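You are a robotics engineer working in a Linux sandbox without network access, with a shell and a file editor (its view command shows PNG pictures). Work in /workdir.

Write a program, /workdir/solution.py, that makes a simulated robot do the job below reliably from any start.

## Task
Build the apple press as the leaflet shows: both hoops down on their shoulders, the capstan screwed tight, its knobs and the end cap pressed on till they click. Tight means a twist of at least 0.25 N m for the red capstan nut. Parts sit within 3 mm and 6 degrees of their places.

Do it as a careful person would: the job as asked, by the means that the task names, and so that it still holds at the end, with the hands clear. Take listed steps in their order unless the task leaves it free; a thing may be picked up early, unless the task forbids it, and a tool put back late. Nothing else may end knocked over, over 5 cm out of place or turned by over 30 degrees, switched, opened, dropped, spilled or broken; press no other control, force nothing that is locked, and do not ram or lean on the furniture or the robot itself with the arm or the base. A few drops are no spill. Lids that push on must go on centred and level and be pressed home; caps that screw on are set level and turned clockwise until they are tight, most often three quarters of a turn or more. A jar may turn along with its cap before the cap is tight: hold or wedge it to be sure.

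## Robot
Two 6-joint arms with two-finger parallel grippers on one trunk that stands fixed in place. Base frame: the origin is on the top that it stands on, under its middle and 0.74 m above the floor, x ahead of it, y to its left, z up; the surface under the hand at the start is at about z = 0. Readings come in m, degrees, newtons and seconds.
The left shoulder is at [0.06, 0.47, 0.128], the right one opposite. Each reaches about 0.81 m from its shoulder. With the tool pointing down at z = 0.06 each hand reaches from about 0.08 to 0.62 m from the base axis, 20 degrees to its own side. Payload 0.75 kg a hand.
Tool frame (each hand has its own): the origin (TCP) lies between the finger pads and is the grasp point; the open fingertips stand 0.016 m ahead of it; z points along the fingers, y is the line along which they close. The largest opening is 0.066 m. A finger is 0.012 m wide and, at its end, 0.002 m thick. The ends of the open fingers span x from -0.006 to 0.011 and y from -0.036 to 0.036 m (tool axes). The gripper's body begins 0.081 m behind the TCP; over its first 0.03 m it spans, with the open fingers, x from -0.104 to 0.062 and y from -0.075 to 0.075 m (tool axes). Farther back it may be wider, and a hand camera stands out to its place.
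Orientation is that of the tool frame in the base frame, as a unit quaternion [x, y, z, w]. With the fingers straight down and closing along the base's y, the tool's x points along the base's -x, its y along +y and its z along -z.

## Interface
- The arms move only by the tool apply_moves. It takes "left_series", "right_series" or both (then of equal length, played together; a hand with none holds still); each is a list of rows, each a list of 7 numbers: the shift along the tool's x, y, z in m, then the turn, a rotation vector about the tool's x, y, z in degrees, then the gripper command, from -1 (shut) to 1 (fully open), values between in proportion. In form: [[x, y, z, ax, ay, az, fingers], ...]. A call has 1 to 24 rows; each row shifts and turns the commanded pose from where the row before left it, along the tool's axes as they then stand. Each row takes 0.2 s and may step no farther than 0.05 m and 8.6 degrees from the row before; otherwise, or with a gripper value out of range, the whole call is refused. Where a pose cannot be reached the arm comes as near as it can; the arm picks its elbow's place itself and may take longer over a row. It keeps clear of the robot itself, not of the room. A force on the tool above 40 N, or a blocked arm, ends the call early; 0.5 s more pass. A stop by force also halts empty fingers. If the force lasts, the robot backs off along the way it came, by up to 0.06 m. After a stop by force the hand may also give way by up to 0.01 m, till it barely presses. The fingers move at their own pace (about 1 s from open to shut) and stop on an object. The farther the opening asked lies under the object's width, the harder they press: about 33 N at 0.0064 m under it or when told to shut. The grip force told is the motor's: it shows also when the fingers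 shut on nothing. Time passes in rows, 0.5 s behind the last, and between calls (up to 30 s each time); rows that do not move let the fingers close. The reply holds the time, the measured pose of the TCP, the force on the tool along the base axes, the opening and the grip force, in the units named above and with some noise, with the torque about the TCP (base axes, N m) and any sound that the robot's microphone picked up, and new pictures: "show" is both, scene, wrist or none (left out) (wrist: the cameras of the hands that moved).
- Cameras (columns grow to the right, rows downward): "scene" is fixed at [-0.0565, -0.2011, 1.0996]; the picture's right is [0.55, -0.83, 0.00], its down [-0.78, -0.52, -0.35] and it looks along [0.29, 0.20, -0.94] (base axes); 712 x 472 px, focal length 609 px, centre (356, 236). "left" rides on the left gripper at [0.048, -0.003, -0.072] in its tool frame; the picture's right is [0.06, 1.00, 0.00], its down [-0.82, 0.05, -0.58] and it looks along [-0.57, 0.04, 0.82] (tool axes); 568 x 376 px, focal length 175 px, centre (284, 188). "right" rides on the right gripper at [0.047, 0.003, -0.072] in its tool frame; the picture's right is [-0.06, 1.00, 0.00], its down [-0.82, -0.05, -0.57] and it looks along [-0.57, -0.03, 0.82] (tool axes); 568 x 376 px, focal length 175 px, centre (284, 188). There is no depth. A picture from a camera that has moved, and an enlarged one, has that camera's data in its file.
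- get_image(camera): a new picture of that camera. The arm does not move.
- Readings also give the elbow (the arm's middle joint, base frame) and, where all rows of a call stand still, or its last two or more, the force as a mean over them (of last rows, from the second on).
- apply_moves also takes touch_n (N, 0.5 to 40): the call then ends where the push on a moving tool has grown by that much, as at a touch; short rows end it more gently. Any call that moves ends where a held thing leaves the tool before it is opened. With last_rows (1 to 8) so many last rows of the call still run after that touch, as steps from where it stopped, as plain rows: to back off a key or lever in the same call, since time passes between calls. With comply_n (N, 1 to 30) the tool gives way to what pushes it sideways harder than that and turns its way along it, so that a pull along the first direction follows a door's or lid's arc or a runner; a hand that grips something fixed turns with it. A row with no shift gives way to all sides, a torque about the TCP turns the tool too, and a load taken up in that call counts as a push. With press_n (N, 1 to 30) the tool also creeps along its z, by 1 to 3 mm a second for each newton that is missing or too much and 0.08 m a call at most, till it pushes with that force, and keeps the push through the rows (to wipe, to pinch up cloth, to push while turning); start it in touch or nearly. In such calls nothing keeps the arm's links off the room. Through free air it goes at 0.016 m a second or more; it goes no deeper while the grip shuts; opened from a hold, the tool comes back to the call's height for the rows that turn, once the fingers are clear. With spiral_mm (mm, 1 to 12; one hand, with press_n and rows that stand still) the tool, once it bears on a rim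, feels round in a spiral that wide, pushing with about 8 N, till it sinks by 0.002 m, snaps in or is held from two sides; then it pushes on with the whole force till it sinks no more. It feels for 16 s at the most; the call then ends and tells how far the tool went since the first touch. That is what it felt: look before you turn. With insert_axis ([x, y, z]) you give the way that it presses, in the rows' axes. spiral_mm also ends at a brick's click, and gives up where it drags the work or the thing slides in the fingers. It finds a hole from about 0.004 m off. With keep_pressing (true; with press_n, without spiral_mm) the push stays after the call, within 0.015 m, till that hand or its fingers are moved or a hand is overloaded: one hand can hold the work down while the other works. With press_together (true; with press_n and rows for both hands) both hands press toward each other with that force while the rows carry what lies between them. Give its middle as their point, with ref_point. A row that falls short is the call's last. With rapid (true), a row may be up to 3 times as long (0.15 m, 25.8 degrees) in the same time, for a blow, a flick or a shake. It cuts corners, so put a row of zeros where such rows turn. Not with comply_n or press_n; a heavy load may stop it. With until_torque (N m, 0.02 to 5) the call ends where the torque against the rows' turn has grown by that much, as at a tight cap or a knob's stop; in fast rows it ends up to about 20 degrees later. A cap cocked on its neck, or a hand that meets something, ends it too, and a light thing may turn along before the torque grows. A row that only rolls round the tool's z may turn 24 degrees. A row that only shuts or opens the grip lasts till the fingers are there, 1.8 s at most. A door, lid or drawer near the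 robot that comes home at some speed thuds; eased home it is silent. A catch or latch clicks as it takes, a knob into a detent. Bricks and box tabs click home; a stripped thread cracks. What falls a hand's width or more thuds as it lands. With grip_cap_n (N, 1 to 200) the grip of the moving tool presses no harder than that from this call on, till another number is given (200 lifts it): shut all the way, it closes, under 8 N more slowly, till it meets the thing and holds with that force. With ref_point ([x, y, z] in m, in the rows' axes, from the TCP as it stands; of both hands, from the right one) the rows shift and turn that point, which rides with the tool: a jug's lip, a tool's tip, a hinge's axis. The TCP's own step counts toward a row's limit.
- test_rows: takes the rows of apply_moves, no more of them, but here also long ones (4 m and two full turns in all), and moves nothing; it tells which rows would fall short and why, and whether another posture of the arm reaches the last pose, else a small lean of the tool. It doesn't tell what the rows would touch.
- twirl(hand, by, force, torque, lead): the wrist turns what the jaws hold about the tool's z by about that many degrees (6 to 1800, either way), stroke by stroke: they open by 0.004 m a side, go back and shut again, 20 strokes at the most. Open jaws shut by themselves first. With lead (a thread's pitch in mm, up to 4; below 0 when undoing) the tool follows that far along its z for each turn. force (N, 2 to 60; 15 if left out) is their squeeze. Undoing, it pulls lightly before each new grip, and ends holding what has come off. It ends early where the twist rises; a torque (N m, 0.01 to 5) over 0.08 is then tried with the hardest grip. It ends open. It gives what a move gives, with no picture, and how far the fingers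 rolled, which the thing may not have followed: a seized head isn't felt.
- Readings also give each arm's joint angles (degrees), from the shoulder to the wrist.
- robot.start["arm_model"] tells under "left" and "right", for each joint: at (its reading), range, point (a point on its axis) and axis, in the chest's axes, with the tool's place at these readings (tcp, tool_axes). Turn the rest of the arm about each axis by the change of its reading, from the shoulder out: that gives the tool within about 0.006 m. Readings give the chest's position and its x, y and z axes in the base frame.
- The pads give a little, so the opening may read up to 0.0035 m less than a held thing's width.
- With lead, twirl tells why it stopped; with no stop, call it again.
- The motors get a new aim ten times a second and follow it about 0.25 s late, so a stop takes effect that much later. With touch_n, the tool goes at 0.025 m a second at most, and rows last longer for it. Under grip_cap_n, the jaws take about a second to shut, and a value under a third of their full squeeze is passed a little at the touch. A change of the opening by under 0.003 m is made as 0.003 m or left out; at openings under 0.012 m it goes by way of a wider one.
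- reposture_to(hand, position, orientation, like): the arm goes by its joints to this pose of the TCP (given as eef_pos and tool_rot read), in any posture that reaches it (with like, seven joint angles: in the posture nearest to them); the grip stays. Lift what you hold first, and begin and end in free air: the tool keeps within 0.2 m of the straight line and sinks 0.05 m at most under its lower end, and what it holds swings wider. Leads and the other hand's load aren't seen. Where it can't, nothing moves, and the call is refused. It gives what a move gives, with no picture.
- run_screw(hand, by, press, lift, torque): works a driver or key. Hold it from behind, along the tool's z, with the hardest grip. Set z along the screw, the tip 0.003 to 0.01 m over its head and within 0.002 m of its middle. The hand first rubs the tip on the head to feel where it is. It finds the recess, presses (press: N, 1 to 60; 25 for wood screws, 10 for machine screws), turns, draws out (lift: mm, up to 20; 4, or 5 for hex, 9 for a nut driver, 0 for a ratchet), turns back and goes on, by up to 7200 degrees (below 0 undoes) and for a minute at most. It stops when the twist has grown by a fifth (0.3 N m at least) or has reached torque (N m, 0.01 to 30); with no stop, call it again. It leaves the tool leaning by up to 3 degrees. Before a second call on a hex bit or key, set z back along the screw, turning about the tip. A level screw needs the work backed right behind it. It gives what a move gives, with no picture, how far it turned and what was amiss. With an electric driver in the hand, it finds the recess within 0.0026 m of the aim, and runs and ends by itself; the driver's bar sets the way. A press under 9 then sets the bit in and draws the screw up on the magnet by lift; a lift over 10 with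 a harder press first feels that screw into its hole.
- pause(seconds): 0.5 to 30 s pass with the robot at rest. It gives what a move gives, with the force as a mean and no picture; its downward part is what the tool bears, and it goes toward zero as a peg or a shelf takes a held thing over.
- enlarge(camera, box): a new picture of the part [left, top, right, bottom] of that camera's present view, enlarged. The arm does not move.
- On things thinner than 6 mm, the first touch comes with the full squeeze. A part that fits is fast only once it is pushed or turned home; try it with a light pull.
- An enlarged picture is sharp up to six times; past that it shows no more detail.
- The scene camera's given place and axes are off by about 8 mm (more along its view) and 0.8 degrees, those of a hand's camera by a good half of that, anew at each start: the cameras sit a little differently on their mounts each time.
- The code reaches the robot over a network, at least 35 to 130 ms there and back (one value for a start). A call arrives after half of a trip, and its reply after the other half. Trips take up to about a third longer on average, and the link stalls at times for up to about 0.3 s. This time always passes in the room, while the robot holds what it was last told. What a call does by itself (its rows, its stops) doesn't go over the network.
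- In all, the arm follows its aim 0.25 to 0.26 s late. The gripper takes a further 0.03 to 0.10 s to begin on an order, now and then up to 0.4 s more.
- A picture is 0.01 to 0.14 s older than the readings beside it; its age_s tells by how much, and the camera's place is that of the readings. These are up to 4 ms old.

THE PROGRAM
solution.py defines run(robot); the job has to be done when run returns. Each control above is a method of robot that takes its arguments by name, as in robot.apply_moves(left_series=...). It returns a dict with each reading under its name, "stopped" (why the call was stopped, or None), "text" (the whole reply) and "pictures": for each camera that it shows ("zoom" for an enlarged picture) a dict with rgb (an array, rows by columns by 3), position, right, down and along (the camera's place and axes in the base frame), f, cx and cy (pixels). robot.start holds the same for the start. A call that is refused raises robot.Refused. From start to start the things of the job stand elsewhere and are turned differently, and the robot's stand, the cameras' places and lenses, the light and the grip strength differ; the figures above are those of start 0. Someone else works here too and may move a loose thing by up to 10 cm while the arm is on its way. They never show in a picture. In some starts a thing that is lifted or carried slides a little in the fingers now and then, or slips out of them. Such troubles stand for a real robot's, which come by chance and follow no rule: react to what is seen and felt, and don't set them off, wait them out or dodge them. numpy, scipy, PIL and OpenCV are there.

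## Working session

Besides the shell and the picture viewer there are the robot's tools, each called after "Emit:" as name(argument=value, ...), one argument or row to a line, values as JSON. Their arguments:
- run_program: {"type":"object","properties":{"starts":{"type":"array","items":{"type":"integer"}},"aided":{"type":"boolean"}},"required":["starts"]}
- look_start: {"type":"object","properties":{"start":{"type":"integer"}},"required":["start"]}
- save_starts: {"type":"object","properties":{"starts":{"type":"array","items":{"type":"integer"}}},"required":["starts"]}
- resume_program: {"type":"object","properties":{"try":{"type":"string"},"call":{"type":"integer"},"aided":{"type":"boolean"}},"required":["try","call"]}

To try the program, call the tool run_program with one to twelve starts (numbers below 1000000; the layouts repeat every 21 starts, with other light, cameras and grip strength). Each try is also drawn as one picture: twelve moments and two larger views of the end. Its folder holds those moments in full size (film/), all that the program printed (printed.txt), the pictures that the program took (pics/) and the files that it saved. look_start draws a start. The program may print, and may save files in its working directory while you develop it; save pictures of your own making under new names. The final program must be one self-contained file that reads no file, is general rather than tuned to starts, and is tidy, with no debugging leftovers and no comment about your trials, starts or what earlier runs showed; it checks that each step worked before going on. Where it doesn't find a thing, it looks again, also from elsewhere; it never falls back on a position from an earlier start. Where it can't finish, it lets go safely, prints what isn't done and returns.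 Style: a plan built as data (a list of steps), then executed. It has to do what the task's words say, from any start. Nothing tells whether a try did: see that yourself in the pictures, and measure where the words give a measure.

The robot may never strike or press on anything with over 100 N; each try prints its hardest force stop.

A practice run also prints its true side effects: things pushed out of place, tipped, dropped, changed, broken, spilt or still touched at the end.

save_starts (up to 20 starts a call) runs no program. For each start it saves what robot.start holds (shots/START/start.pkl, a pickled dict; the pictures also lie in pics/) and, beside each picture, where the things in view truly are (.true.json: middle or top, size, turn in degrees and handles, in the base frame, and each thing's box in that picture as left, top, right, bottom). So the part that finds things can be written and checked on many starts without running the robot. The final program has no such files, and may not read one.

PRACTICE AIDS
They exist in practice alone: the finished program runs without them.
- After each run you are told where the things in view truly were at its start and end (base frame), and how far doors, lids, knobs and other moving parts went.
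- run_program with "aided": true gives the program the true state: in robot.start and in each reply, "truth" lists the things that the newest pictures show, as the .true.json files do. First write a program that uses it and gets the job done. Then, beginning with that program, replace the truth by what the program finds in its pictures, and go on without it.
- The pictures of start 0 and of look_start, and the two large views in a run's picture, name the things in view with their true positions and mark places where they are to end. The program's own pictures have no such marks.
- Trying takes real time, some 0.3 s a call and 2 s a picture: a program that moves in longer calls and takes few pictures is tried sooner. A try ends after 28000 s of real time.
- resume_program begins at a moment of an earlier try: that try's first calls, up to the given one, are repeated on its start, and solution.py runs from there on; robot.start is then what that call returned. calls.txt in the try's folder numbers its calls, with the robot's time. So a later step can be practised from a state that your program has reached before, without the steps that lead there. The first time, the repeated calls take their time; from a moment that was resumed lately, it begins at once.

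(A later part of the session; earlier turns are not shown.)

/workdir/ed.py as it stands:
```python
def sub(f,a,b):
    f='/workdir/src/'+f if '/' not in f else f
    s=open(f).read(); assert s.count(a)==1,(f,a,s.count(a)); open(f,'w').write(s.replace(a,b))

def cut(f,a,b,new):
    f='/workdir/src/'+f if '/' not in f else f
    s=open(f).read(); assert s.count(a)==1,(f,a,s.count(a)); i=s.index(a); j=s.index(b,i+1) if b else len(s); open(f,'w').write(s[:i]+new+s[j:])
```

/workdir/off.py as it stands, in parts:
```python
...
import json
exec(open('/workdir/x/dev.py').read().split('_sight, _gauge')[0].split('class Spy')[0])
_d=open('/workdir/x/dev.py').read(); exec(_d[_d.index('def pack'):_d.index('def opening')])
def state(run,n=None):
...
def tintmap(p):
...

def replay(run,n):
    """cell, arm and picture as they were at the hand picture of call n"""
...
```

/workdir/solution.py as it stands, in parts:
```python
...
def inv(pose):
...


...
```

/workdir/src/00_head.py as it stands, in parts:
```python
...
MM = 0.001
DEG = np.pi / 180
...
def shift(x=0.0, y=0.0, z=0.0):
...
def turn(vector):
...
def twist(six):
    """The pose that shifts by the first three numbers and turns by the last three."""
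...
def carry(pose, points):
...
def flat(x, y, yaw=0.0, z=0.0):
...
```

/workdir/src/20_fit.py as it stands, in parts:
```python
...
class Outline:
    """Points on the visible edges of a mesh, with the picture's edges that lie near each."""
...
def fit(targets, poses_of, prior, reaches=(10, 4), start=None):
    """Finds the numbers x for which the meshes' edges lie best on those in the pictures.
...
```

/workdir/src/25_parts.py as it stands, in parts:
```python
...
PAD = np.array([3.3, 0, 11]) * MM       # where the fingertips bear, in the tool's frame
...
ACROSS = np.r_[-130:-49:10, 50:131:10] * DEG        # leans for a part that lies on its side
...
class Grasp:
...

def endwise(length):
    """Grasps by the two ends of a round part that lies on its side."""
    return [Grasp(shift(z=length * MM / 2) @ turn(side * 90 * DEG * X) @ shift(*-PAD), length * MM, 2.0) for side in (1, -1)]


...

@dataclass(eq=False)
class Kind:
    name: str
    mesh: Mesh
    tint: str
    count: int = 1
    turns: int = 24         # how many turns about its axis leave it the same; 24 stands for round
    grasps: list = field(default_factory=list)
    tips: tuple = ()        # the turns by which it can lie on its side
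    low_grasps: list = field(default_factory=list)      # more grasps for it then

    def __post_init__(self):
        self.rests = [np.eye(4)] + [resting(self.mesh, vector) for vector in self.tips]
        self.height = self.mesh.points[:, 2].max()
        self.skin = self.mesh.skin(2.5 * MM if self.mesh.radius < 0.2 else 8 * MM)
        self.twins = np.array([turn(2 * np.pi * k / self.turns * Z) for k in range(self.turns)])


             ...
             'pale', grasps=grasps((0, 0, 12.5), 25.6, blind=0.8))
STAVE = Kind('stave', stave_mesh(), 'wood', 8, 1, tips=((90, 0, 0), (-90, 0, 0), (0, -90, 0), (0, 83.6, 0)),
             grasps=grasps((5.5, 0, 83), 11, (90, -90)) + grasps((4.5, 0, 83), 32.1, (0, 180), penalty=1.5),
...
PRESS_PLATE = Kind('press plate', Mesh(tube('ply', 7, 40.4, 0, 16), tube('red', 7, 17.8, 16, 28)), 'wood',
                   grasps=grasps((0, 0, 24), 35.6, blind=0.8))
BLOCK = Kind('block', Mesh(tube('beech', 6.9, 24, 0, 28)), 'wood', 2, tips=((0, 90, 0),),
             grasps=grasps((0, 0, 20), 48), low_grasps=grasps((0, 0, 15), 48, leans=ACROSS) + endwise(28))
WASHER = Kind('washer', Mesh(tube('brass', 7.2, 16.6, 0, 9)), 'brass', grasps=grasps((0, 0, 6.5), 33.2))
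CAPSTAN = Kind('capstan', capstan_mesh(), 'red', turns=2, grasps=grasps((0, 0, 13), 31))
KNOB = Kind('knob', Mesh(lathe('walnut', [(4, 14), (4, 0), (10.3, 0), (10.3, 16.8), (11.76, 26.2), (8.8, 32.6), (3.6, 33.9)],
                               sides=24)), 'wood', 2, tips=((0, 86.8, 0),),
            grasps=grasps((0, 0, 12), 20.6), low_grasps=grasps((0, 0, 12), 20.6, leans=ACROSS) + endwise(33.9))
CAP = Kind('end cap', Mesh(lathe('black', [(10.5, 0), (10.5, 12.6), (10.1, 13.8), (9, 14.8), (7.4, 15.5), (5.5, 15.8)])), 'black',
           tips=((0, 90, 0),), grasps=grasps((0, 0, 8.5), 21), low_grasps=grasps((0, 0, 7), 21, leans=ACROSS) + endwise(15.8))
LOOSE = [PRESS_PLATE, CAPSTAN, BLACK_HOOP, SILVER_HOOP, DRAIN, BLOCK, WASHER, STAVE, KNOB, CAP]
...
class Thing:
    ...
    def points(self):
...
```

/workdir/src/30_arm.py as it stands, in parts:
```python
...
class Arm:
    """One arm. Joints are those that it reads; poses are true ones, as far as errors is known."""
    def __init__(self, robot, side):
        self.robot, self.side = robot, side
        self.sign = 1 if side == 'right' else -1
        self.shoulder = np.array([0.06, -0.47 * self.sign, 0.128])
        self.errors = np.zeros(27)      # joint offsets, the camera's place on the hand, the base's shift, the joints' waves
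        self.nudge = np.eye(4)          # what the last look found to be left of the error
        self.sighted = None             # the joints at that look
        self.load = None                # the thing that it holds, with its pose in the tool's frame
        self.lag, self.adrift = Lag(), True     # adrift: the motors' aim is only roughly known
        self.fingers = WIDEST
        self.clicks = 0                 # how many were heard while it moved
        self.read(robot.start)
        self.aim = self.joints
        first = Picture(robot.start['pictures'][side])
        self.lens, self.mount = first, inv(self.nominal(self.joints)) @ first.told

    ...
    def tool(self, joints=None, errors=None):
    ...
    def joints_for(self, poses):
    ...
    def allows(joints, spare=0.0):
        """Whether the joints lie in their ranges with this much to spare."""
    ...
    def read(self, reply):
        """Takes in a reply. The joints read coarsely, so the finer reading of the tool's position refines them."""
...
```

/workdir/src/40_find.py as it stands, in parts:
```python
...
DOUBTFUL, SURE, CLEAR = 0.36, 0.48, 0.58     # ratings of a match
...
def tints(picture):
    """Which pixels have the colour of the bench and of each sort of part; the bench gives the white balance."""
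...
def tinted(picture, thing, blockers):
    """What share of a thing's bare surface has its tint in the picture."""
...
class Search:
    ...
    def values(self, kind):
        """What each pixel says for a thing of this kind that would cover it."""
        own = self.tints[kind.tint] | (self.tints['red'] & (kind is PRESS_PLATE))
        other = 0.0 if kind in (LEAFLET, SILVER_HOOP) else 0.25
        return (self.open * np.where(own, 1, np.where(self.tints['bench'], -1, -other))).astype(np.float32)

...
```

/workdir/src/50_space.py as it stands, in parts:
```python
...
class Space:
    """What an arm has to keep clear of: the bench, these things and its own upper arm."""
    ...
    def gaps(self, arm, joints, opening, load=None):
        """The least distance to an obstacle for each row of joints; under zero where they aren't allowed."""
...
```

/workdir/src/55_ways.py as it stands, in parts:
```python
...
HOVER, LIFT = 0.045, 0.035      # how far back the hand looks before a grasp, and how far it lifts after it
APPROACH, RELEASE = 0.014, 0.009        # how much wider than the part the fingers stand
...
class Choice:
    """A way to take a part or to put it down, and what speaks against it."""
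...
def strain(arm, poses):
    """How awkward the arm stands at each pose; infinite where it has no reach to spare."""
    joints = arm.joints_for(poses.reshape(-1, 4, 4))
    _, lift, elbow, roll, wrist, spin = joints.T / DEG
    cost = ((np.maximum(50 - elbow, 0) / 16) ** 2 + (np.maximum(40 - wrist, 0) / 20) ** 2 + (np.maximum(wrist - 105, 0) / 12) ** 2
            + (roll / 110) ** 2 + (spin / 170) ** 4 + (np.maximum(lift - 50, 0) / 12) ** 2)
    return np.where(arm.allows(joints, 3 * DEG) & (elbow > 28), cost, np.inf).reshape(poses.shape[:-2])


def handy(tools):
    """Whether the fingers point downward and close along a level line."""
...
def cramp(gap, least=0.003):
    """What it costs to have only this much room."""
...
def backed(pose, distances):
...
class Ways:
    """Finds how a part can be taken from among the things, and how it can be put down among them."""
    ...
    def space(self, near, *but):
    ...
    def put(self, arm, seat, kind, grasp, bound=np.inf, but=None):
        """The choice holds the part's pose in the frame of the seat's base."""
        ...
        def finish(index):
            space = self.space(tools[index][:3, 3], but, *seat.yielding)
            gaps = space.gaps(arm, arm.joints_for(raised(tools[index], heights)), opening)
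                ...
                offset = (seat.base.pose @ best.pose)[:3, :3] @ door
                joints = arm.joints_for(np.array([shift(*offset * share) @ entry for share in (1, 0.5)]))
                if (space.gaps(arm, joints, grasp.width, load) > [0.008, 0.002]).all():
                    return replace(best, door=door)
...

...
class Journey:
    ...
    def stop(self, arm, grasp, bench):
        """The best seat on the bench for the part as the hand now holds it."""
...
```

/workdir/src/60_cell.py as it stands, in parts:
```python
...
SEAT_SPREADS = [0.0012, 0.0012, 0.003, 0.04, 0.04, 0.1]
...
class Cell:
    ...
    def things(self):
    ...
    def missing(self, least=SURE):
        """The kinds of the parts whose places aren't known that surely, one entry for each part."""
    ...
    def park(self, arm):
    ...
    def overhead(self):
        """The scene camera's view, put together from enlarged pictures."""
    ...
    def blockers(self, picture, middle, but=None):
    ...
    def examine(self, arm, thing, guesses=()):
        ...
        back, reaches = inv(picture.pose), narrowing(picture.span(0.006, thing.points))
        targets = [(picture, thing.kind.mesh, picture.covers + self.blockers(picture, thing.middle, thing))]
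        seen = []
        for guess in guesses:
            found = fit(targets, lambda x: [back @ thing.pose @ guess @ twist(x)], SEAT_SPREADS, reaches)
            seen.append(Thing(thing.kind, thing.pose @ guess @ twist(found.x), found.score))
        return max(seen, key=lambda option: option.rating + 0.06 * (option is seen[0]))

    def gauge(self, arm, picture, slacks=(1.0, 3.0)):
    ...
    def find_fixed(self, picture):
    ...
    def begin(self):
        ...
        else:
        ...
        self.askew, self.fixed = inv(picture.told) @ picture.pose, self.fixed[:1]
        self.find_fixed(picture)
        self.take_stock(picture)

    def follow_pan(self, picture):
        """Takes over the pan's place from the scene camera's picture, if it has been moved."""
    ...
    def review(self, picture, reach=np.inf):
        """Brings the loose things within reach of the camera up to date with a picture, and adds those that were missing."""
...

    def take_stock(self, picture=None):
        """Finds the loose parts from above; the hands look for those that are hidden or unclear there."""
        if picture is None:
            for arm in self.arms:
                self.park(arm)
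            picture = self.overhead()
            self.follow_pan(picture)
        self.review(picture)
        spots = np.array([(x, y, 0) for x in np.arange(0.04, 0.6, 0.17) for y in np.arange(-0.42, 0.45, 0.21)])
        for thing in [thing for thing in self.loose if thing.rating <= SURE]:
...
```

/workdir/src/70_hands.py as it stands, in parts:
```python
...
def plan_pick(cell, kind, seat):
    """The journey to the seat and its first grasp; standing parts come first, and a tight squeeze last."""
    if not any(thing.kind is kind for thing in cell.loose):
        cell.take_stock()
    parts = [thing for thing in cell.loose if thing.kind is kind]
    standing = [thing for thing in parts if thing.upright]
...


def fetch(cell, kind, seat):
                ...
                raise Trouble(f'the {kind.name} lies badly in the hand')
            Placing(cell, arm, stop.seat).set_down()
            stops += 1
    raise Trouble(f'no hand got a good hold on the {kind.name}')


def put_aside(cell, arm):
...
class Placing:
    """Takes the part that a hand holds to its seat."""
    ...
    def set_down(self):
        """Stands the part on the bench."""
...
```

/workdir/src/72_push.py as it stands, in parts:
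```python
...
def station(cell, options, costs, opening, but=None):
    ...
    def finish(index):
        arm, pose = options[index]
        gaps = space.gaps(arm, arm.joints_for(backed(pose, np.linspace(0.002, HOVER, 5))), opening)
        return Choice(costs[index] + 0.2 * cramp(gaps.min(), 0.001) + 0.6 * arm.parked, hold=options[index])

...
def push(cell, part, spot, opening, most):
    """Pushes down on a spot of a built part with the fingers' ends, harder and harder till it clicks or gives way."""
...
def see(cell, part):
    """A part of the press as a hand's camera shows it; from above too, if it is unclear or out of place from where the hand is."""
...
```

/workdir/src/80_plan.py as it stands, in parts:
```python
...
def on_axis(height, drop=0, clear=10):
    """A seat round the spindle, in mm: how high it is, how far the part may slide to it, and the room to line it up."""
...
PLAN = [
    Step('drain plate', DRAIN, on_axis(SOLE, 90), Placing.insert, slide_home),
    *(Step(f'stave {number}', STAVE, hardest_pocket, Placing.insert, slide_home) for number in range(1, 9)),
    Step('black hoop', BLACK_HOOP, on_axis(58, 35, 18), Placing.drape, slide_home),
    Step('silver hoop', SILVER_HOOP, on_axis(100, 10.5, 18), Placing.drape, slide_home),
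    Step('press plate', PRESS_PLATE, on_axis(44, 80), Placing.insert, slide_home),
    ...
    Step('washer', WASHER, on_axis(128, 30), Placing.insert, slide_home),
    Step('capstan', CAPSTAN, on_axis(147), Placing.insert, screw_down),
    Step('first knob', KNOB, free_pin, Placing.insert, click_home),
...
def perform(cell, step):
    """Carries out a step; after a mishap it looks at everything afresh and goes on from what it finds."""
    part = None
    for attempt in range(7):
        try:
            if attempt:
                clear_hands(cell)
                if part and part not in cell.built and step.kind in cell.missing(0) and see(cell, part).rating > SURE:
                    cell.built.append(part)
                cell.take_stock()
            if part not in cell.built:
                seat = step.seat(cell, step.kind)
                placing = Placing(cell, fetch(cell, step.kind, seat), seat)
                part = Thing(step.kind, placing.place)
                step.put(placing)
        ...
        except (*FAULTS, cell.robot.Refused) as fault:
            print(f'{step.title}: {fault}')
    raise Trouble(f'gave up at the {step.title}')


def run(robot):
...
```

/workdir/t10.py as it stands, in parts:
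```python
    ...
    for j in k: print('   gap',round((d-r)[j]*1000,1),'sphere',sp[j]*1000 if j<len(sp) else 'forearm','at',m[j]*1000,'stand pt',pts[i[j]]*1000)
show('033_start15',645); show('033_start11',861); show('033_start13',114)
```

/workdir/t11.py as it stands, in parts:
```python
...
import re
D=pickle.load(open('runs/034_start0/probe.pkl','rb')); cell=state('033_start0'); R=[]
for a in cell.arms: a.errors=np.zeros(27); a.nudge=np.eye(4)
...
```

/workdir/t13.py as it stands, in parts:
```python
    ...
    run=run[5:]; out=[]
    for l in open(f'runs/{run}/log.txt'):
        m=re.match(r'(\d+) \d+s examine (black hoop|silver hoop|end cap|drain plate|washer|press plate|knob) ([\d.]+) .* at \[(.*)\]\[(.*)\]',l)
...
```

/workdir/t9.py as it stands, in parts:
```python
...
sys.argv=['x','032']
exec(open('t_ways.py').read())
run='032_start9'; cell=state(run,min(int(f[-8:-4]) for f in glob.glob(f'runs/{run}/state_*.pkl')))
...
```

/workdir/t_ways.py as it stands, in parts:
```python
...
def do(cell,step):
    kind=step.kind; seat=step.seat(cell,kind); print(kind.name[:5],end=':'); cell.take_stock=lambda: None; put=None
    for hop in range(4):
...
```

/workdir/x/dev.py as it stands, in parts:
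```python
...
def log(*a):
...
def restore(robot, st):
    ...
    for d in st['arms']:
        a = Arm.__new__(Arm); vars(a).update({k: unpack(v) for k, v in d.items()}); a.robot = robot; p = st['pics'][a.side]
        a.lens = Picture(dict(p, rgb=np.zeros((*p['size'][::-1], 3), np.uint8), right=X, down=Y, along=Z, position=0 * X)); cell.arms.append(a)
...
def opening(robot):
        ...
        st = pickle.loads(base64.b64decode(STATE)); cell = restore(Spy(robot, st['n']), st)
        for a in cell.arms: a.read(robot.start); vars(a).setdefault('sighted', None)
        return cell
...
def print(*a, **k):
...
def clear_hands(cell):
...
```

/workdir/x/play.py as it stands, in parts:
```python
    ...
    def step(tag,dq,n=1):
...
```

```bash
cd /workdir && python3 - <<'EOF'
from off import *
ims=[]
for run,n in (('033_start0',399),('033_start13',433),('033_start1',447)):
    cell,arm,p=replay(run,n); ims.append(np.vstack([p.rgb,tintmap(p)]))
cv2.imwrite('/tmp/m1.png',np.hstack(ims)[...,::-1])
EOF
```

```text
(no output)
```

View /tmp/m1.png

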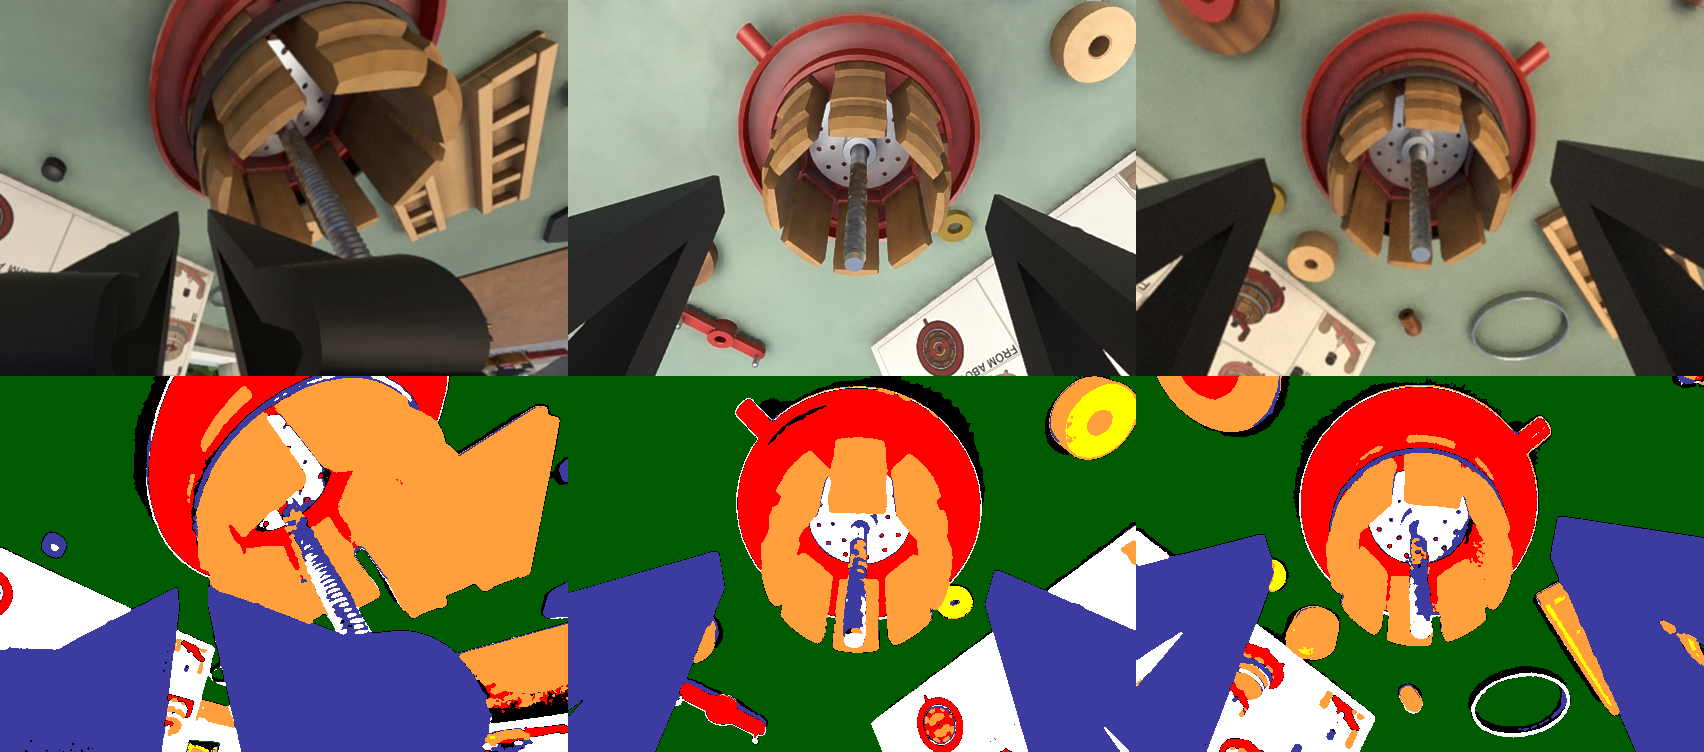

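```bash
cd /workdir && python3 - <<'EOF'
from ed import *
# colour check
sub('60_cell.py','''        targets = [(picture, thing.kind.mesh, picture.covers + self.blockers(picture, thing.middle, thing))]
        seen = []
        for guess in guesses:
            found = fit(targets, lambda x: [back @ thing.pose @ guess @ twist(x)], SEAT_SPREADS, reaches)
            seen.append(Thing(thing.kind, thing.pose @ guess @ twist(found.x), found.score))
        return max(seen, key=lambda option: option.rating + 0.06 * (option is seen[0]))
''','''        blockers, seen = picture.covers + self.blockers(picture, thing.middle, thing), []
        for guess in guesses:
            found = fit([(picture, thing.kind.mesh, blockers)], lambda x: [back @ thing.pose @ guess @ twist(x)], SEAT_SPREADS, reaches)
            seen.append(Thing(thing.kind, thing.pose @ guess @ twist(found.x), found.score))
            seen[-1].rating *= min(1, tinted(picture, seen[-1], blockers) / 0.05)
        return max(seen, key=lambda option: option.rating + 0.06 * (option is seen[0]))
''')
# survey
sub('60_cell.py','''        self.find_fixed(picture)
        self.take_stock(picture)''','''        self.find_fixed(picture)
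        self.review(picture)
        self.take_stock(picture)''')
sub('60_cell.py','''    def take_stock(self, picture=None):
        """Finds the loose parts from above; the hands look for those that are hidden or unclear there."""
        if picture is None:
            for arm in self.arms:
                self.park(arm)
            picture = self.overhead()
            self.follow_pan(picture)
        self.review(picture)
''','''    def survey(self):
        """Finds the pan and the loose parts anew from above; gives the picture."""
        for arm in self.arms:
            self.park(arm)
        picture = self.overhead()
        self.follow_pan(picture)
        self.review(picture)
        return picture

    def take_stock(self, picture):
        """Lets the hands look for the parts that were hidden or unclear in this picture from above."""
''')
sub('70_hands.py','        cell.take_stock()\n','        cell.take_stock(cell.survey())\n')
sub('80_plan.py','''    part = None
    for attempt in range(7):
        try:
            if attempt:
                clear_hands(cell)
                if part and part not in cell.built and step.kind in cell.missing(0) and see(cell, part).rating > SURE:
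                    cell.built.append(part)
                cell.take_stock()
''','''    part = None
    for arm in cell.arms:
        arm.failures = []
    for attempt in range(7):
        try:
            if attempt:
                clear_hands(cell)
                picture = cell.survey()
                if part and part not in cell.built and step.kind in cell.missing(0) and see(cell, part).rating > SURE:
                    cell.built.append(part)
                cell.take_stock(picture)
''')
sub('80_plan.py','''            print(f'{step.title}: {fault}')
''','''            print(f'{step.title}: {fault}')
            for arm in cell.arms:
                arm.failures.append(arm.tool())
''')
sub('30_arm.py','''        self.clicks = 0 ''','''        self.failures = []              # the tool's poses at which the present step went wrong
        self.clicks = 0 ''')
sub('70_hands.py','''            Placing(cell, arm, stop.seat).set_down()
            stops += 1
''','''            Placing(cell, arm, stop.seat).set_down()
            stops += 1
        else:
            arm.failures.append(arm.tool())
''')
sub('55_ways.py','''    """How awkward the arm stands at each pose; infinite where it has no reach to spare."""''','''    """How awkward each pose is for the arm, and how like one that failed; infinite where it has no reach to spare."""''')
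sub('55_ways.py','''    return np.where(arm.allows(joints, 3 * DEG) & (elbow > 28)''','''    for failure in arm.failures:
        cost += 2.5 * np.exp(-(((poses.reshape(-1, 4, 4) - failure) / [0.6, 0.6, 0.6, 0.08]) ** 2).sum((1, 2)))
    return np.where(arm.allows(joints, 3 * DEG) & (elbow > 28)''')
sub('55_ways.py','''                joints = arm.joints_for(np.array([shift(*offset * share) @ entry for share in (1, 0.5)]))
                if (space.gaps(arm, joints, grasp.width, load) > [0.008, 0.002]).all():''','''                poses = np.array([shift(*offset * share) @ entry for share in (1, 0.5)])
                if strain(arm, poses[0]) < np.inf and (space.gaps(arm, arm.joints_for(poses), grasp.width, load) > [0.008, 0.002]).all():''')
sub('72_push.py','''        gaps = space.gaps(arm, arm.joints_for(backed(pose, np.linspace(0.002, HOVER, 5))), opening)
        return Choice(costs[index] + 0.2 * cramp(gaps.min(), 0.001) + 0.6 * arm.parked, hold=options[index])''','''        poses = backed(pose, np.linspace(0.002, HOVER, 5))
        gap = space.gaps(arm, arm.joints_for(poses), opening).min()
        room = 0.3 * cramp(gap, -0.002) + 4 * (gap < 0.001)
        return Choice(costs[index] + room + 0.3 * strain(arm, poses[-1]) + 0.6 * arm.parked, hold=options[index])''')
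# rests and grasps
cut('25_parts.py','def endwise(','@dataclass(eq=False)\nclass Kind','''def endwise(point, width, leans=(0,)):
    """Grasps at which the fingers close along the z of a part that lies on its side; the leans are in degrees."""
    return [Grasp(shift(*np.multiply(point, MM)) @ turn(side * 90 * DEG * X) @ turn(lean * DEG * Y) @ shift(*-PAD), width * MM, 2.0)
            for side in (1, -1) for lean in leans]


def resting(mesh, tip):
    """The mesh's pose on a top after it has tipped about x and y by these angles, with its middle over the origin."""
    pose = turn(tip[1] * DEG * Y) @ turn(tip[0] * DEG * X)
    middle = carry(pose, mesh.middle)
    return shift(-middle[0], -middle[1], -carry(pose, mesh.points)[:, 2].min()) @ pose


''')
sub('25_parts.py','[resting(self.mesh, vector) for vector in self.tips]','[resting(self.mesh, tip) for tip in self.tips]')
sub('25_parts.py','tips=((90, 0, 0), (-90, 0, 0), (0, -90, 0), (0, 83.6, 0))','tips=((90, 0), (-90, 0), (0, -90), (0, 83.6))')
sub('25_parts.py',"'wood', 2, tips=((0, 90, 0),),","'wood', 2, tips=((0, 90),),")
sub('25_parts.py',"tips=((0, 86.8, 0),)","tips=((0, 86.8),)")
sub('25_parts.py',"tips=((0, 90, 0),), grasps","tips=((0, 90),), grasps")
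sub('25_parts.py',"endwise(28)","endwise((0, 0, 14), 28)")
sub('25_parts.py',"endwise(33.9)","endwise((0, 0, 17), 33.9)")
sub('25_parts.py',"endwise(15.8)","endwise((0, 0, 7.9), 15.8)")
sub('25_parts.py',"""turns=2, grasps=grasps((0, 0, 13), 31))""","""turns=2, tips=((90, 0), (90, 7), (90, -7), (137, 0)),
               grasps=grasps((0, 0, 13), 31), low_grasps=endwise((32, 0, 11.5), 8.7, (-30, -15, 0, 15, 165, 180, 195, 210))
               + grasps((0, 0, -0.5), 31, (90, -90), ACROSS[np.abs(ACROSS) > 85 * DEG], penalty=1.0))""")
sub('x/dev.py',"vars(a).setdefault('sighted', None)","vars(a).setdefault('sighted', None)")
sub('x/dev.py',"a = Arm.__new__(Arm); vars(a)","a = Arm.__new__(Arm); a.failures = []; vars(a)")
EOF
sed -i 's/cell.take_stock=lambda: None/cell.take_stock=lambda p: None; cell.survey=lambda: None/' t_ways.py
cat > t14.py <<'EOF'
import sys
sys.argv=['x','033']
exec(open('t_ways.py').read())
run='033_start5'; cell=state(run,614); print(len(cell.built))
for a in cell.arms: a.nudge=np.eye(4); a.load=None
p=overhead(run,642,cell); t0=time.time(); cell.review(p); print(time.time()-t0)
for t in cell.loose: print(t.kind.name,t.rating,t.middle,t.pose[:3,:3].round(2).tolist())
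nut=[t for t in cell.loose if t.kind is CAPSTAN][0]
c2,arm,p=replay(run,665); c2.loose=[t for t in c2.loose if t.kind is not CAPSTAN]; c2.review(p,.3)
for t in c2.loose: print(t.kind.name,t.rating,t.middle,t.pose[:3,:3].round(2).tolist())
seat=PLAN[-4].seat(cell,CAPSTAN)
for rest in CAPSTAN.rests[1:]:
  for yaw in (0,60,120,200,290):
    nut.pose=flat(.4,-.2,yaw*DEG)@rest; t0=time.time()
    try:
        J,pk=plan_pick(cell,CAPSTAN,seat); i=J.holds.index(pk.hold) if 0 else [k for k,h in enumerate(J.holds) if h is pk.hold][0]
        print(yaw,pk.hold[0].side,round(pk.hold[1].width*1000),round(pk.cost,1),round(J.direct[i],1),(pk.pose@pk.hold[1].pose)[:3,2],round(time.time()-t0))
    except Trouble as e: print(yaw,e)
EOF
python3 t14.py
```

```text
15
0.789299488067627
end cap 0.9481422401317938 [ 0.49 -0.02  0.01] [[1.0, 0.0, 0.0], [-0.0, 1.0, 0.0], [0.0, 0.0, 1.0]]
knob 1.025486579962635 [0.13 0.08 0.01] [[-0.05, 0.47, -0.88], [-0.03, -0.88, -0.47], [-1.0, 0.0, 0.06]]
knob 0.8992637446198479 [ 0.3  -0.07  0.01] [[-0.05, -0.19, -0.98], [0.01, -0.98, 0.19], [-1.0, 0.0, 0.06]]
capstan 0.6802299920856829 [ 0.48 -0.15  0.02] [[-0.78, 0.0, -0.62], [-0.62, -0.0, 0.78], [0.0, 1.0, 0.0]]
end cap 0.947851927286227 [ 0.49 -0.02  0.01] [[1.0, -0.0, 0.0], [0.0, 1.0, 0.0], [0.0, 0.0, 1.0]]
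knob 1.185486579962635 [0.13 0.09 0.01] [[-0.05, 0.47, -0.88], [-0.03, -0.88, -0.47], [-1.0, 0.0, 0.06]]
knob 0.8992637446198479 [ 0.3  -0.07  0.01] [[-0.05, -0.19, -0.98], [0.01, -0.98, 0.19], [-1.0, 0.0, 0.06]]
capstan 0.4055131955060664 [ 0.48 -0.16  0.02] [[0.81, -0.0, 0.59], [0.59, 0.0, -0.81], [0.0, 1.0, 0.0]]
0 right 9 4.4 3.5 [ 0.5  -0.   -0.87] 4
60 right 9 4.9 4.4 [-0.13 -0.22 -0.97] 4
120 right 9 4.5 3.5 [-0.25  0.43 -0.87] 4
200 right 9 4.9 4.5 [-0.24 -0.09 -0.97] 4
290 right 9 4.6 3.6 [-0.17  0.47 -0.87] 4
0 right 9 4.3 3.5 [ 0.39 -0.   -0.92] 4
60 right 9 4.5 3.5 [ 0.2   0.34 -0.92] 4
120 right 9 4.4 3.5 [-0.2   0.34 -0.92] 4
200 right 9 4.9 4.5 [-0.13 -0.05 -0.99] 4
290 right 9 4.5 3.5 [ 0.13 -0.37 -0.92] 4
0 right 9 4.7 3.5 [ 0.6 -0.  -0.8] 4
60 right 9 4.9 4.4 [-0.07 -0.12 -0.99] 4
120 right 9 4.6 3.6 [ 0.2  -0.34 -0.92] 4
200 right 9 4.6 3.6 [ 0.37  0.13 -0.92] 4
290 right 9 4.5 3.6 [-0.13  0.37 -0.92] 4
0 no capstan was found that a hand can bring
60 no capstan was found that a hand can bring
120 no capstan was found that a hand can bring
200 no capstan was found that a hand can bring
290 no capstan was found that a hand can bring
```

```bash
cd /workdir && sed -n 1,60p cal.py | cut -c1-220 && cat > t15.py <<'EOF'
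from off import *
run='033_start5'; ims=[]
ns=[int(f[-8:-4]) for f in sorted(glob.glob(f'runs/{run}/rec/*.pkl'))]
ns=[int(l.split()[0]) for l in open(f'runs/{run}/log.txt') if "lost [('capstan'" in l]; print(ns[:10])
for n in ns[:3]:
    c2,arm,p=replay(run,n); c2.loose=[t for t in c2.loose if t.kind is not CAPSTAN]; c2.review(p,.3)
    im=cv2.resize(p.rgb,None,fx=2,fy=2,interpolation=cv2.INTER_CUBIC)
    for t in c2.loose:
        if t.kind is CAPSTAN:
            print(n,t.rating,t.pose[:3,0])
            o=Outline(p,CAPSTAN.mesh,inv(p.pose)@t.pose,p.covers,3,most=600)
            for u,v in ((o.pixels+.5)*2-.5).round().astype(int): im[v,u]=(0,255,0)
    ims.append(im[60:660,300:850])
cv2.imwrite('/tmp/m1.png',np.hstack(ims)[...,::-1])
EOF
python3 t15.py
```

```text
import os; os.environ['OMP_NUM_THREADS']='1'; os.environ['OPENBLAS_NUM_THREADS']='1'
import glob
for f in sorted(glob.glob('/workdir/src/[0-9]*.py')): exec(compile(open(f).read(),f,'exec'))
import pickle,time
np.set_printoptions(precision=3,suppress=True,linewidth=200)
def draw(pic,items,scale=1,blockers=()):
    im=cv2.resize(pic.rgb,None,fx=scale,fy=scale,interpolation=cv2.INTER_CUBIC)
    for mesh,pose in items:
        o=Outline(pic,mesh,pose,blockers,3,most=1500); _,_,m=o.match(np.zeros(len(o.pixels)),1.2)
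        for p,k in zip(o.pixels,m):
            u,v=np.round((p+0.5)*scale-0.5).astype(int); im[v:v+1+(scale>1),u:u+1+(scale>1)]=(0,255,0) if k>0.3 else (0,120,255)
    return im
def grid(ims,cols,name='/workdir/pics/m.png'):
    h=max(i.shape[0] for i in ims); w=max(i.shape[1] for i in ims); rows=-(-len(ims)//cols)
    M=np.zeros((rows*h,cols*w,3),np.uint8)
    for k,i in enumerate(ims): M[k//cols*h:k//cols*h+i.shape[0],k%cols*w:k%cols*w+i.shape[1]]=i
    cv2.imwrite(name,M[...,::-1])
def tcp(r,h): return frame(Rotation.from_quat(r[h+'_tool_rot']).as_matrix(),r[h+'_eef_pos'])
def shape_fit(make,P,free,views,reaches=(8,5,3,3),sig=2.0,verbose=True):
    """views: dict(pic,pose(model in camera),prior(6),blockers). joint GN over shape+poses"""
    P=dict(P); P0=dict(P)
    for v in views: v.setdefault('x',np.zeros(6))
    for reach in reaches:
        mesh=make(P); dV=np.stack([(make({**P,k:P[k]+0.01}).points-mesh.points)/0.01 for k in free],-1)
        O=[]
        for v in views:
            T=v['pose']@twist(v['x']); o=Outline(v['pic'],mesh,T,v.get('blockers',()),reach)
            Jx=np.stack([o.moved(v['pose']@twist(v['x']+1e-5*e)) for e in np.eye(6)],1)/1e-5
            dP=dV[o.ends[:,0]]*(1-o.share[...,None])+dV[o.ends[:,1]]*o.share[...,None]
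            Js=np.stack([((v['pic'].pixels(carry(T,o.points+0.01*dP[...,k]))-o.pixels)*o.across).sum(1)/0.01 for k in range(len(free))],1)
            O.append((o,Jx,Js,np.zeros(6)))
        ds=np.zeros(len(free)); s0=np.array([P[k]-P0[k] for k in free])
        for spread in np.geomspace(reach/2,max(0.7,reach/8),12):
            H=np.eye(len(free))/sig**2; g=-(s0+ds)/sig**2; keep=[]
            for v,(o,Jx,Js,dx) in zip(views,O):
                now=Jx@dx+Js@ds; t,w,m=o.match(now,spread); w=w/(1+spread)**2; F=np.diag(1/np.array(v['prior'])**2)
                A=(Jx.T*w)@Jx+F; B=(Jx.T*w)@Js; a=(Jx.T*w)@(t-now)-F@(v['x']+dx)
                H+=(Js.T*w)@Js-B.T@np.linalg.solve(A,B); g+=(Js.T*w)@(t-now)-B.T@np.linalg.solve(A,a); keep.append((A,B,a))
                v['score']=m@o.worth/max(o.worth.sum(),1e-9)
            d=np.linalg.solve(H,g); ds+=d
            for (A,B,a),(o,Jx,Js,dx) in zip(keep,O): dx+=np.linalg.solve(A,a-B@d)
        for k,d in zip(free,ds): P[k]+=d
        for v,o in zip(views,O): v['x']=v['x']+o[3]
        if verbose: print(reach,'score %.3f'%np.mean([v['score'] for v in views]))
    sd=np.sqrt(np.diag(np.linalg.inv(H)))
    print({k:round(float(P[k]),2) for k in P}); print('sd',dict(zip(free,sd.round(2).tolist())))
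    for v in views: v['fit']=v['pose']@twist(v['x'])
    return P
def stitch(tiles):
    M=np.vstack([np.hstack([tiles[i*4+j]['rgb'] for i in range(4)]) for j in range(4)])
    return dict(tiles[0],rgb=M)
class Rb:
    def __init__(s,start): s.start=start
[665, 707, 749, 791, 833, 875, 917, 959, 1009, 1051]
665 0.4055131955060664 [0.81 0.59 0.  ]
707 0.4538053439624376 [-0.78 -0.63  0.  ]
749 0.36543602396366354 [-0.78 -0.63  0.  ]
```

View /tmp/m1.png

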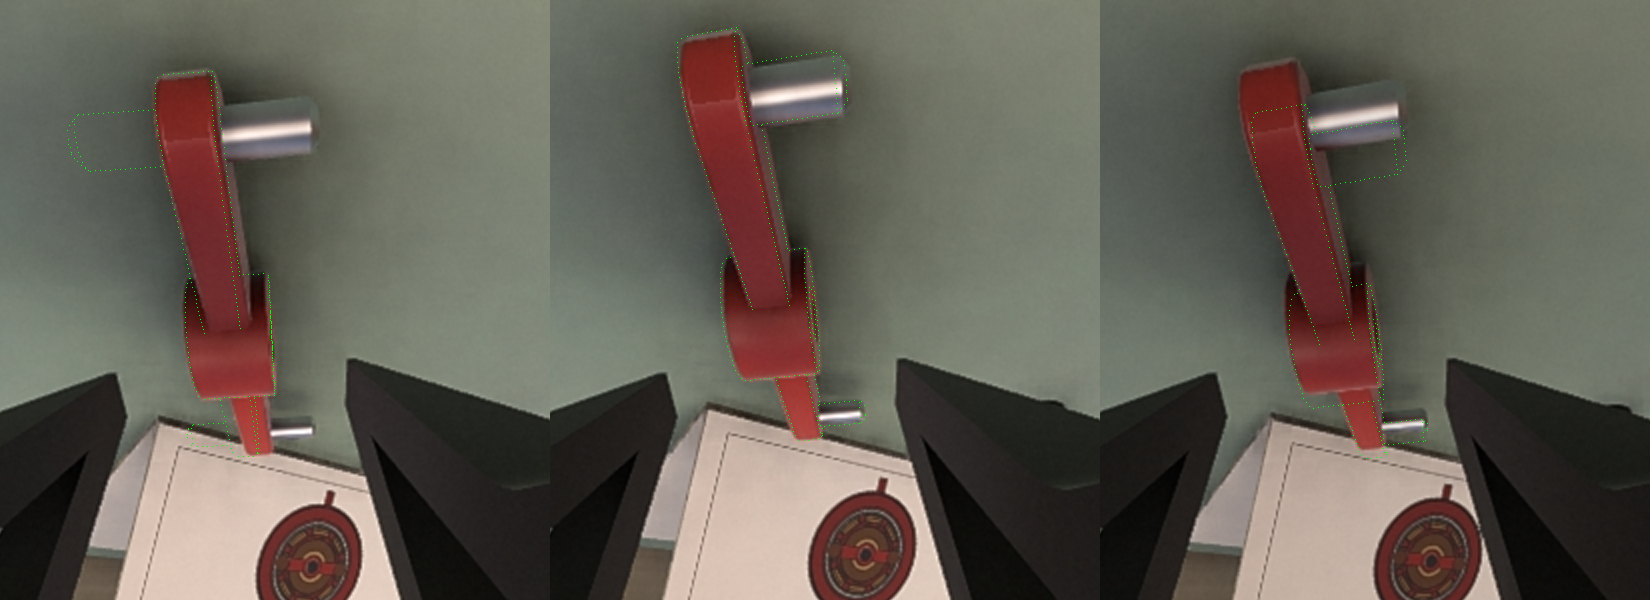

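```bash
cd /workdir && python3 - <<'EOF'
from ed import *
sub('40_find.py',"""own = self.tints[kind.tint] | (self.tints['red'] & (kind is PRESS_PLATE))""","""own = self.tints[kind.tint] | self.tints[kind.trim or kind.tint]""")
sub('25_parts.py',"""    grasps: list = field(default_factory=list)
""","""    trim: str = ''          # the tint of its smaller pieces
    grasps: list = field(default_factory=list)
""")
sub('25_parts.py',"""                   grasps=grasps((0, 0, 24), 35.6""","""                   trim='red', grasps=grasps((0, 0, 24), 35.6""")
sub('25_parts.py',"""'red', turns=2, tips""","""'red', turns=2, trim='pale', tips""")
EOF
python3 t15.py; cat > t14.py <<'EOF'
from off import *
cell=state('033_start5',614)
for a in cell.arms: a.nudge=np.eye(4); a.load=None
nut=Thing(CAPSTAN,flat(.35,-.2,1)@CAPSTAN.rests[-1]); cell.loose.append(nut); arm=cell.arms[1]; W=Ways(cell.things()); seat=PLAN[-4].seat(cell,CAPSTAN)
print(nut.pose)
for g in CAPSTAN.low_grasps[16:]:
    for tw in CAPSTAN.twins[:1]:
        t=nut.pose@tw@g.pose; J=arm.joints_for(backed(t,np.linspace(0,HOVER,4))); o=g.width+APPROACH
        print(t[:3,2],handy(t),strain(arm,t).round(1),W.space(nut.middle,nut).gaps(arm,J,o)*1000,Space([nut],floor=-1).gaps(arm,J[:2],o)*1000,W.put(arm,seat,CAPSTAN,g).cost)
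EOF
python3 t14.py
```

```text
[665, 707, 749, 791, 833, 875, 917, 959, 1009, 1051]
665 0.5135234611015203 [-0.78 -0.63  0.  ]
707 0.42339339249715063 [-0.79 -0.6   0.12]
749 0.3749545561046223 [-0.79 -0.6   0.12]
[[ 0.54  0.62  0.57  0.34]
 [ 0.84 -0.4  -0.37 -0.19]
 [ 0.    0.68 -0.73  0.03]
 [ 0.    0.    0.    1.  ]]
[-0.1   0.07 -0.99] True 0.2 [26.62 40.   40.   40.  ] [ 1.81 11.08] inf
[-0.25  0.16 -0.96] True 0.3 [25.93 40.   40.   40.  ] [ 1.61 10.1 ] inf
[-0.38  0.25 -0.89] True 0.4 [25.36 38.73 40.   40.  ] [1.84 8.17] inf
[-0.51  0.33 -0.8 ] True 0.5 [24.93 36.91 40.   40.  ] [1.69 6.2 ] inf
[-0.62  0.4  -0.68] True 0.6 [24.65 34.88 40.   40.  ] [-0.12  4.22] inf
[ 0.62 -0.4   0.68] False inf [-1000. -1000. -1000. -1000.] [-1000. -1000.] inf
[ 0.71 -0.45  0.54] False inf [-1000. -1000. -1000. -1000.] [-1000. -1000.] inf
[ 0.77 -0.5   0.39] False 2.4 [-128.07 -133.93 -139.8  -145.66] [1.46 8.02] inf
[ 0.82 -0.53  0.22] False 0.8 [-113.16 -116.53 -119.9  -123.28] [1.4  9.96] inf
[ 0.84 -0.54  0.05] False 0.4 [-94.78 -95.57 -96.35 -97.14] [ 1.67 11.07] inf
[ 0.84 -0.54  0.05] False 1.1 [-42.04 -42.82 -43.61 -44.39] [ 1.81 11.09] inf
[ 0.82 -0.53  0.22] False 1.4 [-60.63 -64.   -67.37 -70.75] [ 1.61 10.1 ] inf
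[ 0.77 -0.5   0.39] False 3.0 [ -95.78 -101.64 -107.5  -113.37] [1.84 8.17] inf
[ 0.71 -0.45  0.54] False inf [-1000. -1000. -1000. -1000.] [-1000. -1000.] inf
[ 0.62 -0.4   0.68] False inf [-1000. -1000. -1000. -1000.] [-1000. -1000.] inf
[-0.62  0.4  -0.68] True 0.2 [16.47 26.7  36.93 40.  ] [-1.88  4.07] inf
[-0.51  0.33 -0.8 ] True 0.1 [24.78 36.76 40.   40.  ] [0.09 6.05] inf
[-0.38  0.25 -0.89] True 0.1 [25.25 38.62 40.   40.  ] [1.46 8.02] inf
[-0.25  0.16 -0.96] True 0.1 [25.86 40.   40.   40.  ] [1.4  9.96] inf
[-0.1   0.07 -0.99] True 0.0 [26.59 40.   40.   40.  ] [ 1.67 11.07] inf
```

```bash
cd /workdir && python3 - <<'EOF'
from ed import *
sub('25_parts.py',"grasps((0, 0, -0.5), 31,","grasps((0, 0, -1.2), 31,")
sub('80_plan.py',"on_axis(147)","on_axis(147, 10)")
EOF
cat > t14.py <<'EOF'
from off import *
cell=state('033_start5',614)
for a in cell.arms: a.nudge=np.eye(4); a.load=None
nut=Thing(CAPSTAN,np.eye(4)); cell.loose.append(nut); seat=PLAN[-4].seat(cell,CAPSTAN)
for rest in CAPSTAN.rests[1::3]:
  for yaw in (0,60,120,200,290):
    nut.pose=flat(.4,-.2,yaw*DEG)@rest; t0=time.time()
    try:
        J,pk=plan_pick(cell,CAPSTAN,seat); i=[k for k,h in enumerate(J.holds) if h is pk.hold][0]
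        print(yaw,pk.hold[0].side,round(pk.hold[1].width*1000),round(pk.cost,1),round(J.direct[i],1),(pk.pose@pk.hold[1].pose)[:3,2],round(time.time()-t0))
    except Trouble as e: print(yaw,e)
cell=state('033_start1',421)
for a in cell.arms: a.nudge=np.eye(4); a.load=None
class Stop(Exception): pass
def tr(arm,pose): print(arm.side,pose[:3,2],pose[:3,1]); raise Stop
cell.travel=tr; part=cell.built[-1]; print(part.kind.name)
for yaw in range(0,360,45):
    part.pose=cell.pan.pose@flat(0,0,yaw*DEG,.067)@turn(9*DEG*X); top=part.kind.mesh.points[part.kind.mesh.points[:,2]>part.kind.height-.5*MM]
    try: push(cell,part,top[carry(part.pose,top)[:,2].argmax()],.002,11)
    except Stop: pass
    except Trouble as e: print(e)
EOF
python3 t14.py; ls runs/033_start5/state_06*; grep -n '^6[12][0-9] ' runs/033_start5/calls.txt | cut -c1-80 | sed -n 3,12p
```

```text
0 right 9 3.2 2.9 [ 0.26 -0.   -0.97] 5
60 right 9 3.2 2.9 [ 0.13  0.22 -0.97] 4
120 right 9 3.3 2.9 [-0.13  0.22 -0.97] 4
200 right 9 3.3 3.0 [ 0.24  0.09 -0.97] 5
290 right 9 3.4 3.0 [-0.09  0.24 -0.97] 5
0 right 31 17.1 inf [-0.   0.6 -0.8] 5
60 right 31 17.2 inf [-0.52  0.3  -0.8 ] 5
120 right 31 17.5 inf [-0.39 -0.23 -0.89] 5
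200 right 31 17.2 inf [ 0.21 -0.57 -0.8 ] 5
290 right 31 17.6 inf [ 0.43  0.16 -0.89] 5
stave
left [ 0.17 -0.3  -0.94] [0.87 0.5  0.  ]
left [ 0.17 -0.3  -0.94] [0.87 0.5  0.  ]
left [ 0.17 -0.3  -0.94] [0.87 0.5  0.  ]
left [ 0.17 -0.3  -0.94] [0.87 0.5  0.  ]
left [ 0.17 -0.3  -0.94] [0.87 0.5  0.  ]
left [ 0.17 -0.3  -0.94] [0.87 0.5  0.  ]
left [ 0.17 -0.3  -0.94] [0.87 0.5  0.  ]
left [ 0.17 -0.3  -0.94] [0.87 0.5  0.  ]
runs/033_start5/state_0603.pkl
runs/033_start5/state_0614.pkl
612:612 991.0 s enlarge
613:613 991.9 s reposture_to
614:614 994.0 s apply_moves
615:615 994.8 s reposture_to
616:616 995.8 s apply_moves
617:617 996.6 s reposture_to
618:618 1001.6 s apply_moves
619:619 1001.6 s get_image
620:620 1001.7 s enlarge
621:621 1002.5 s reposture_to
```

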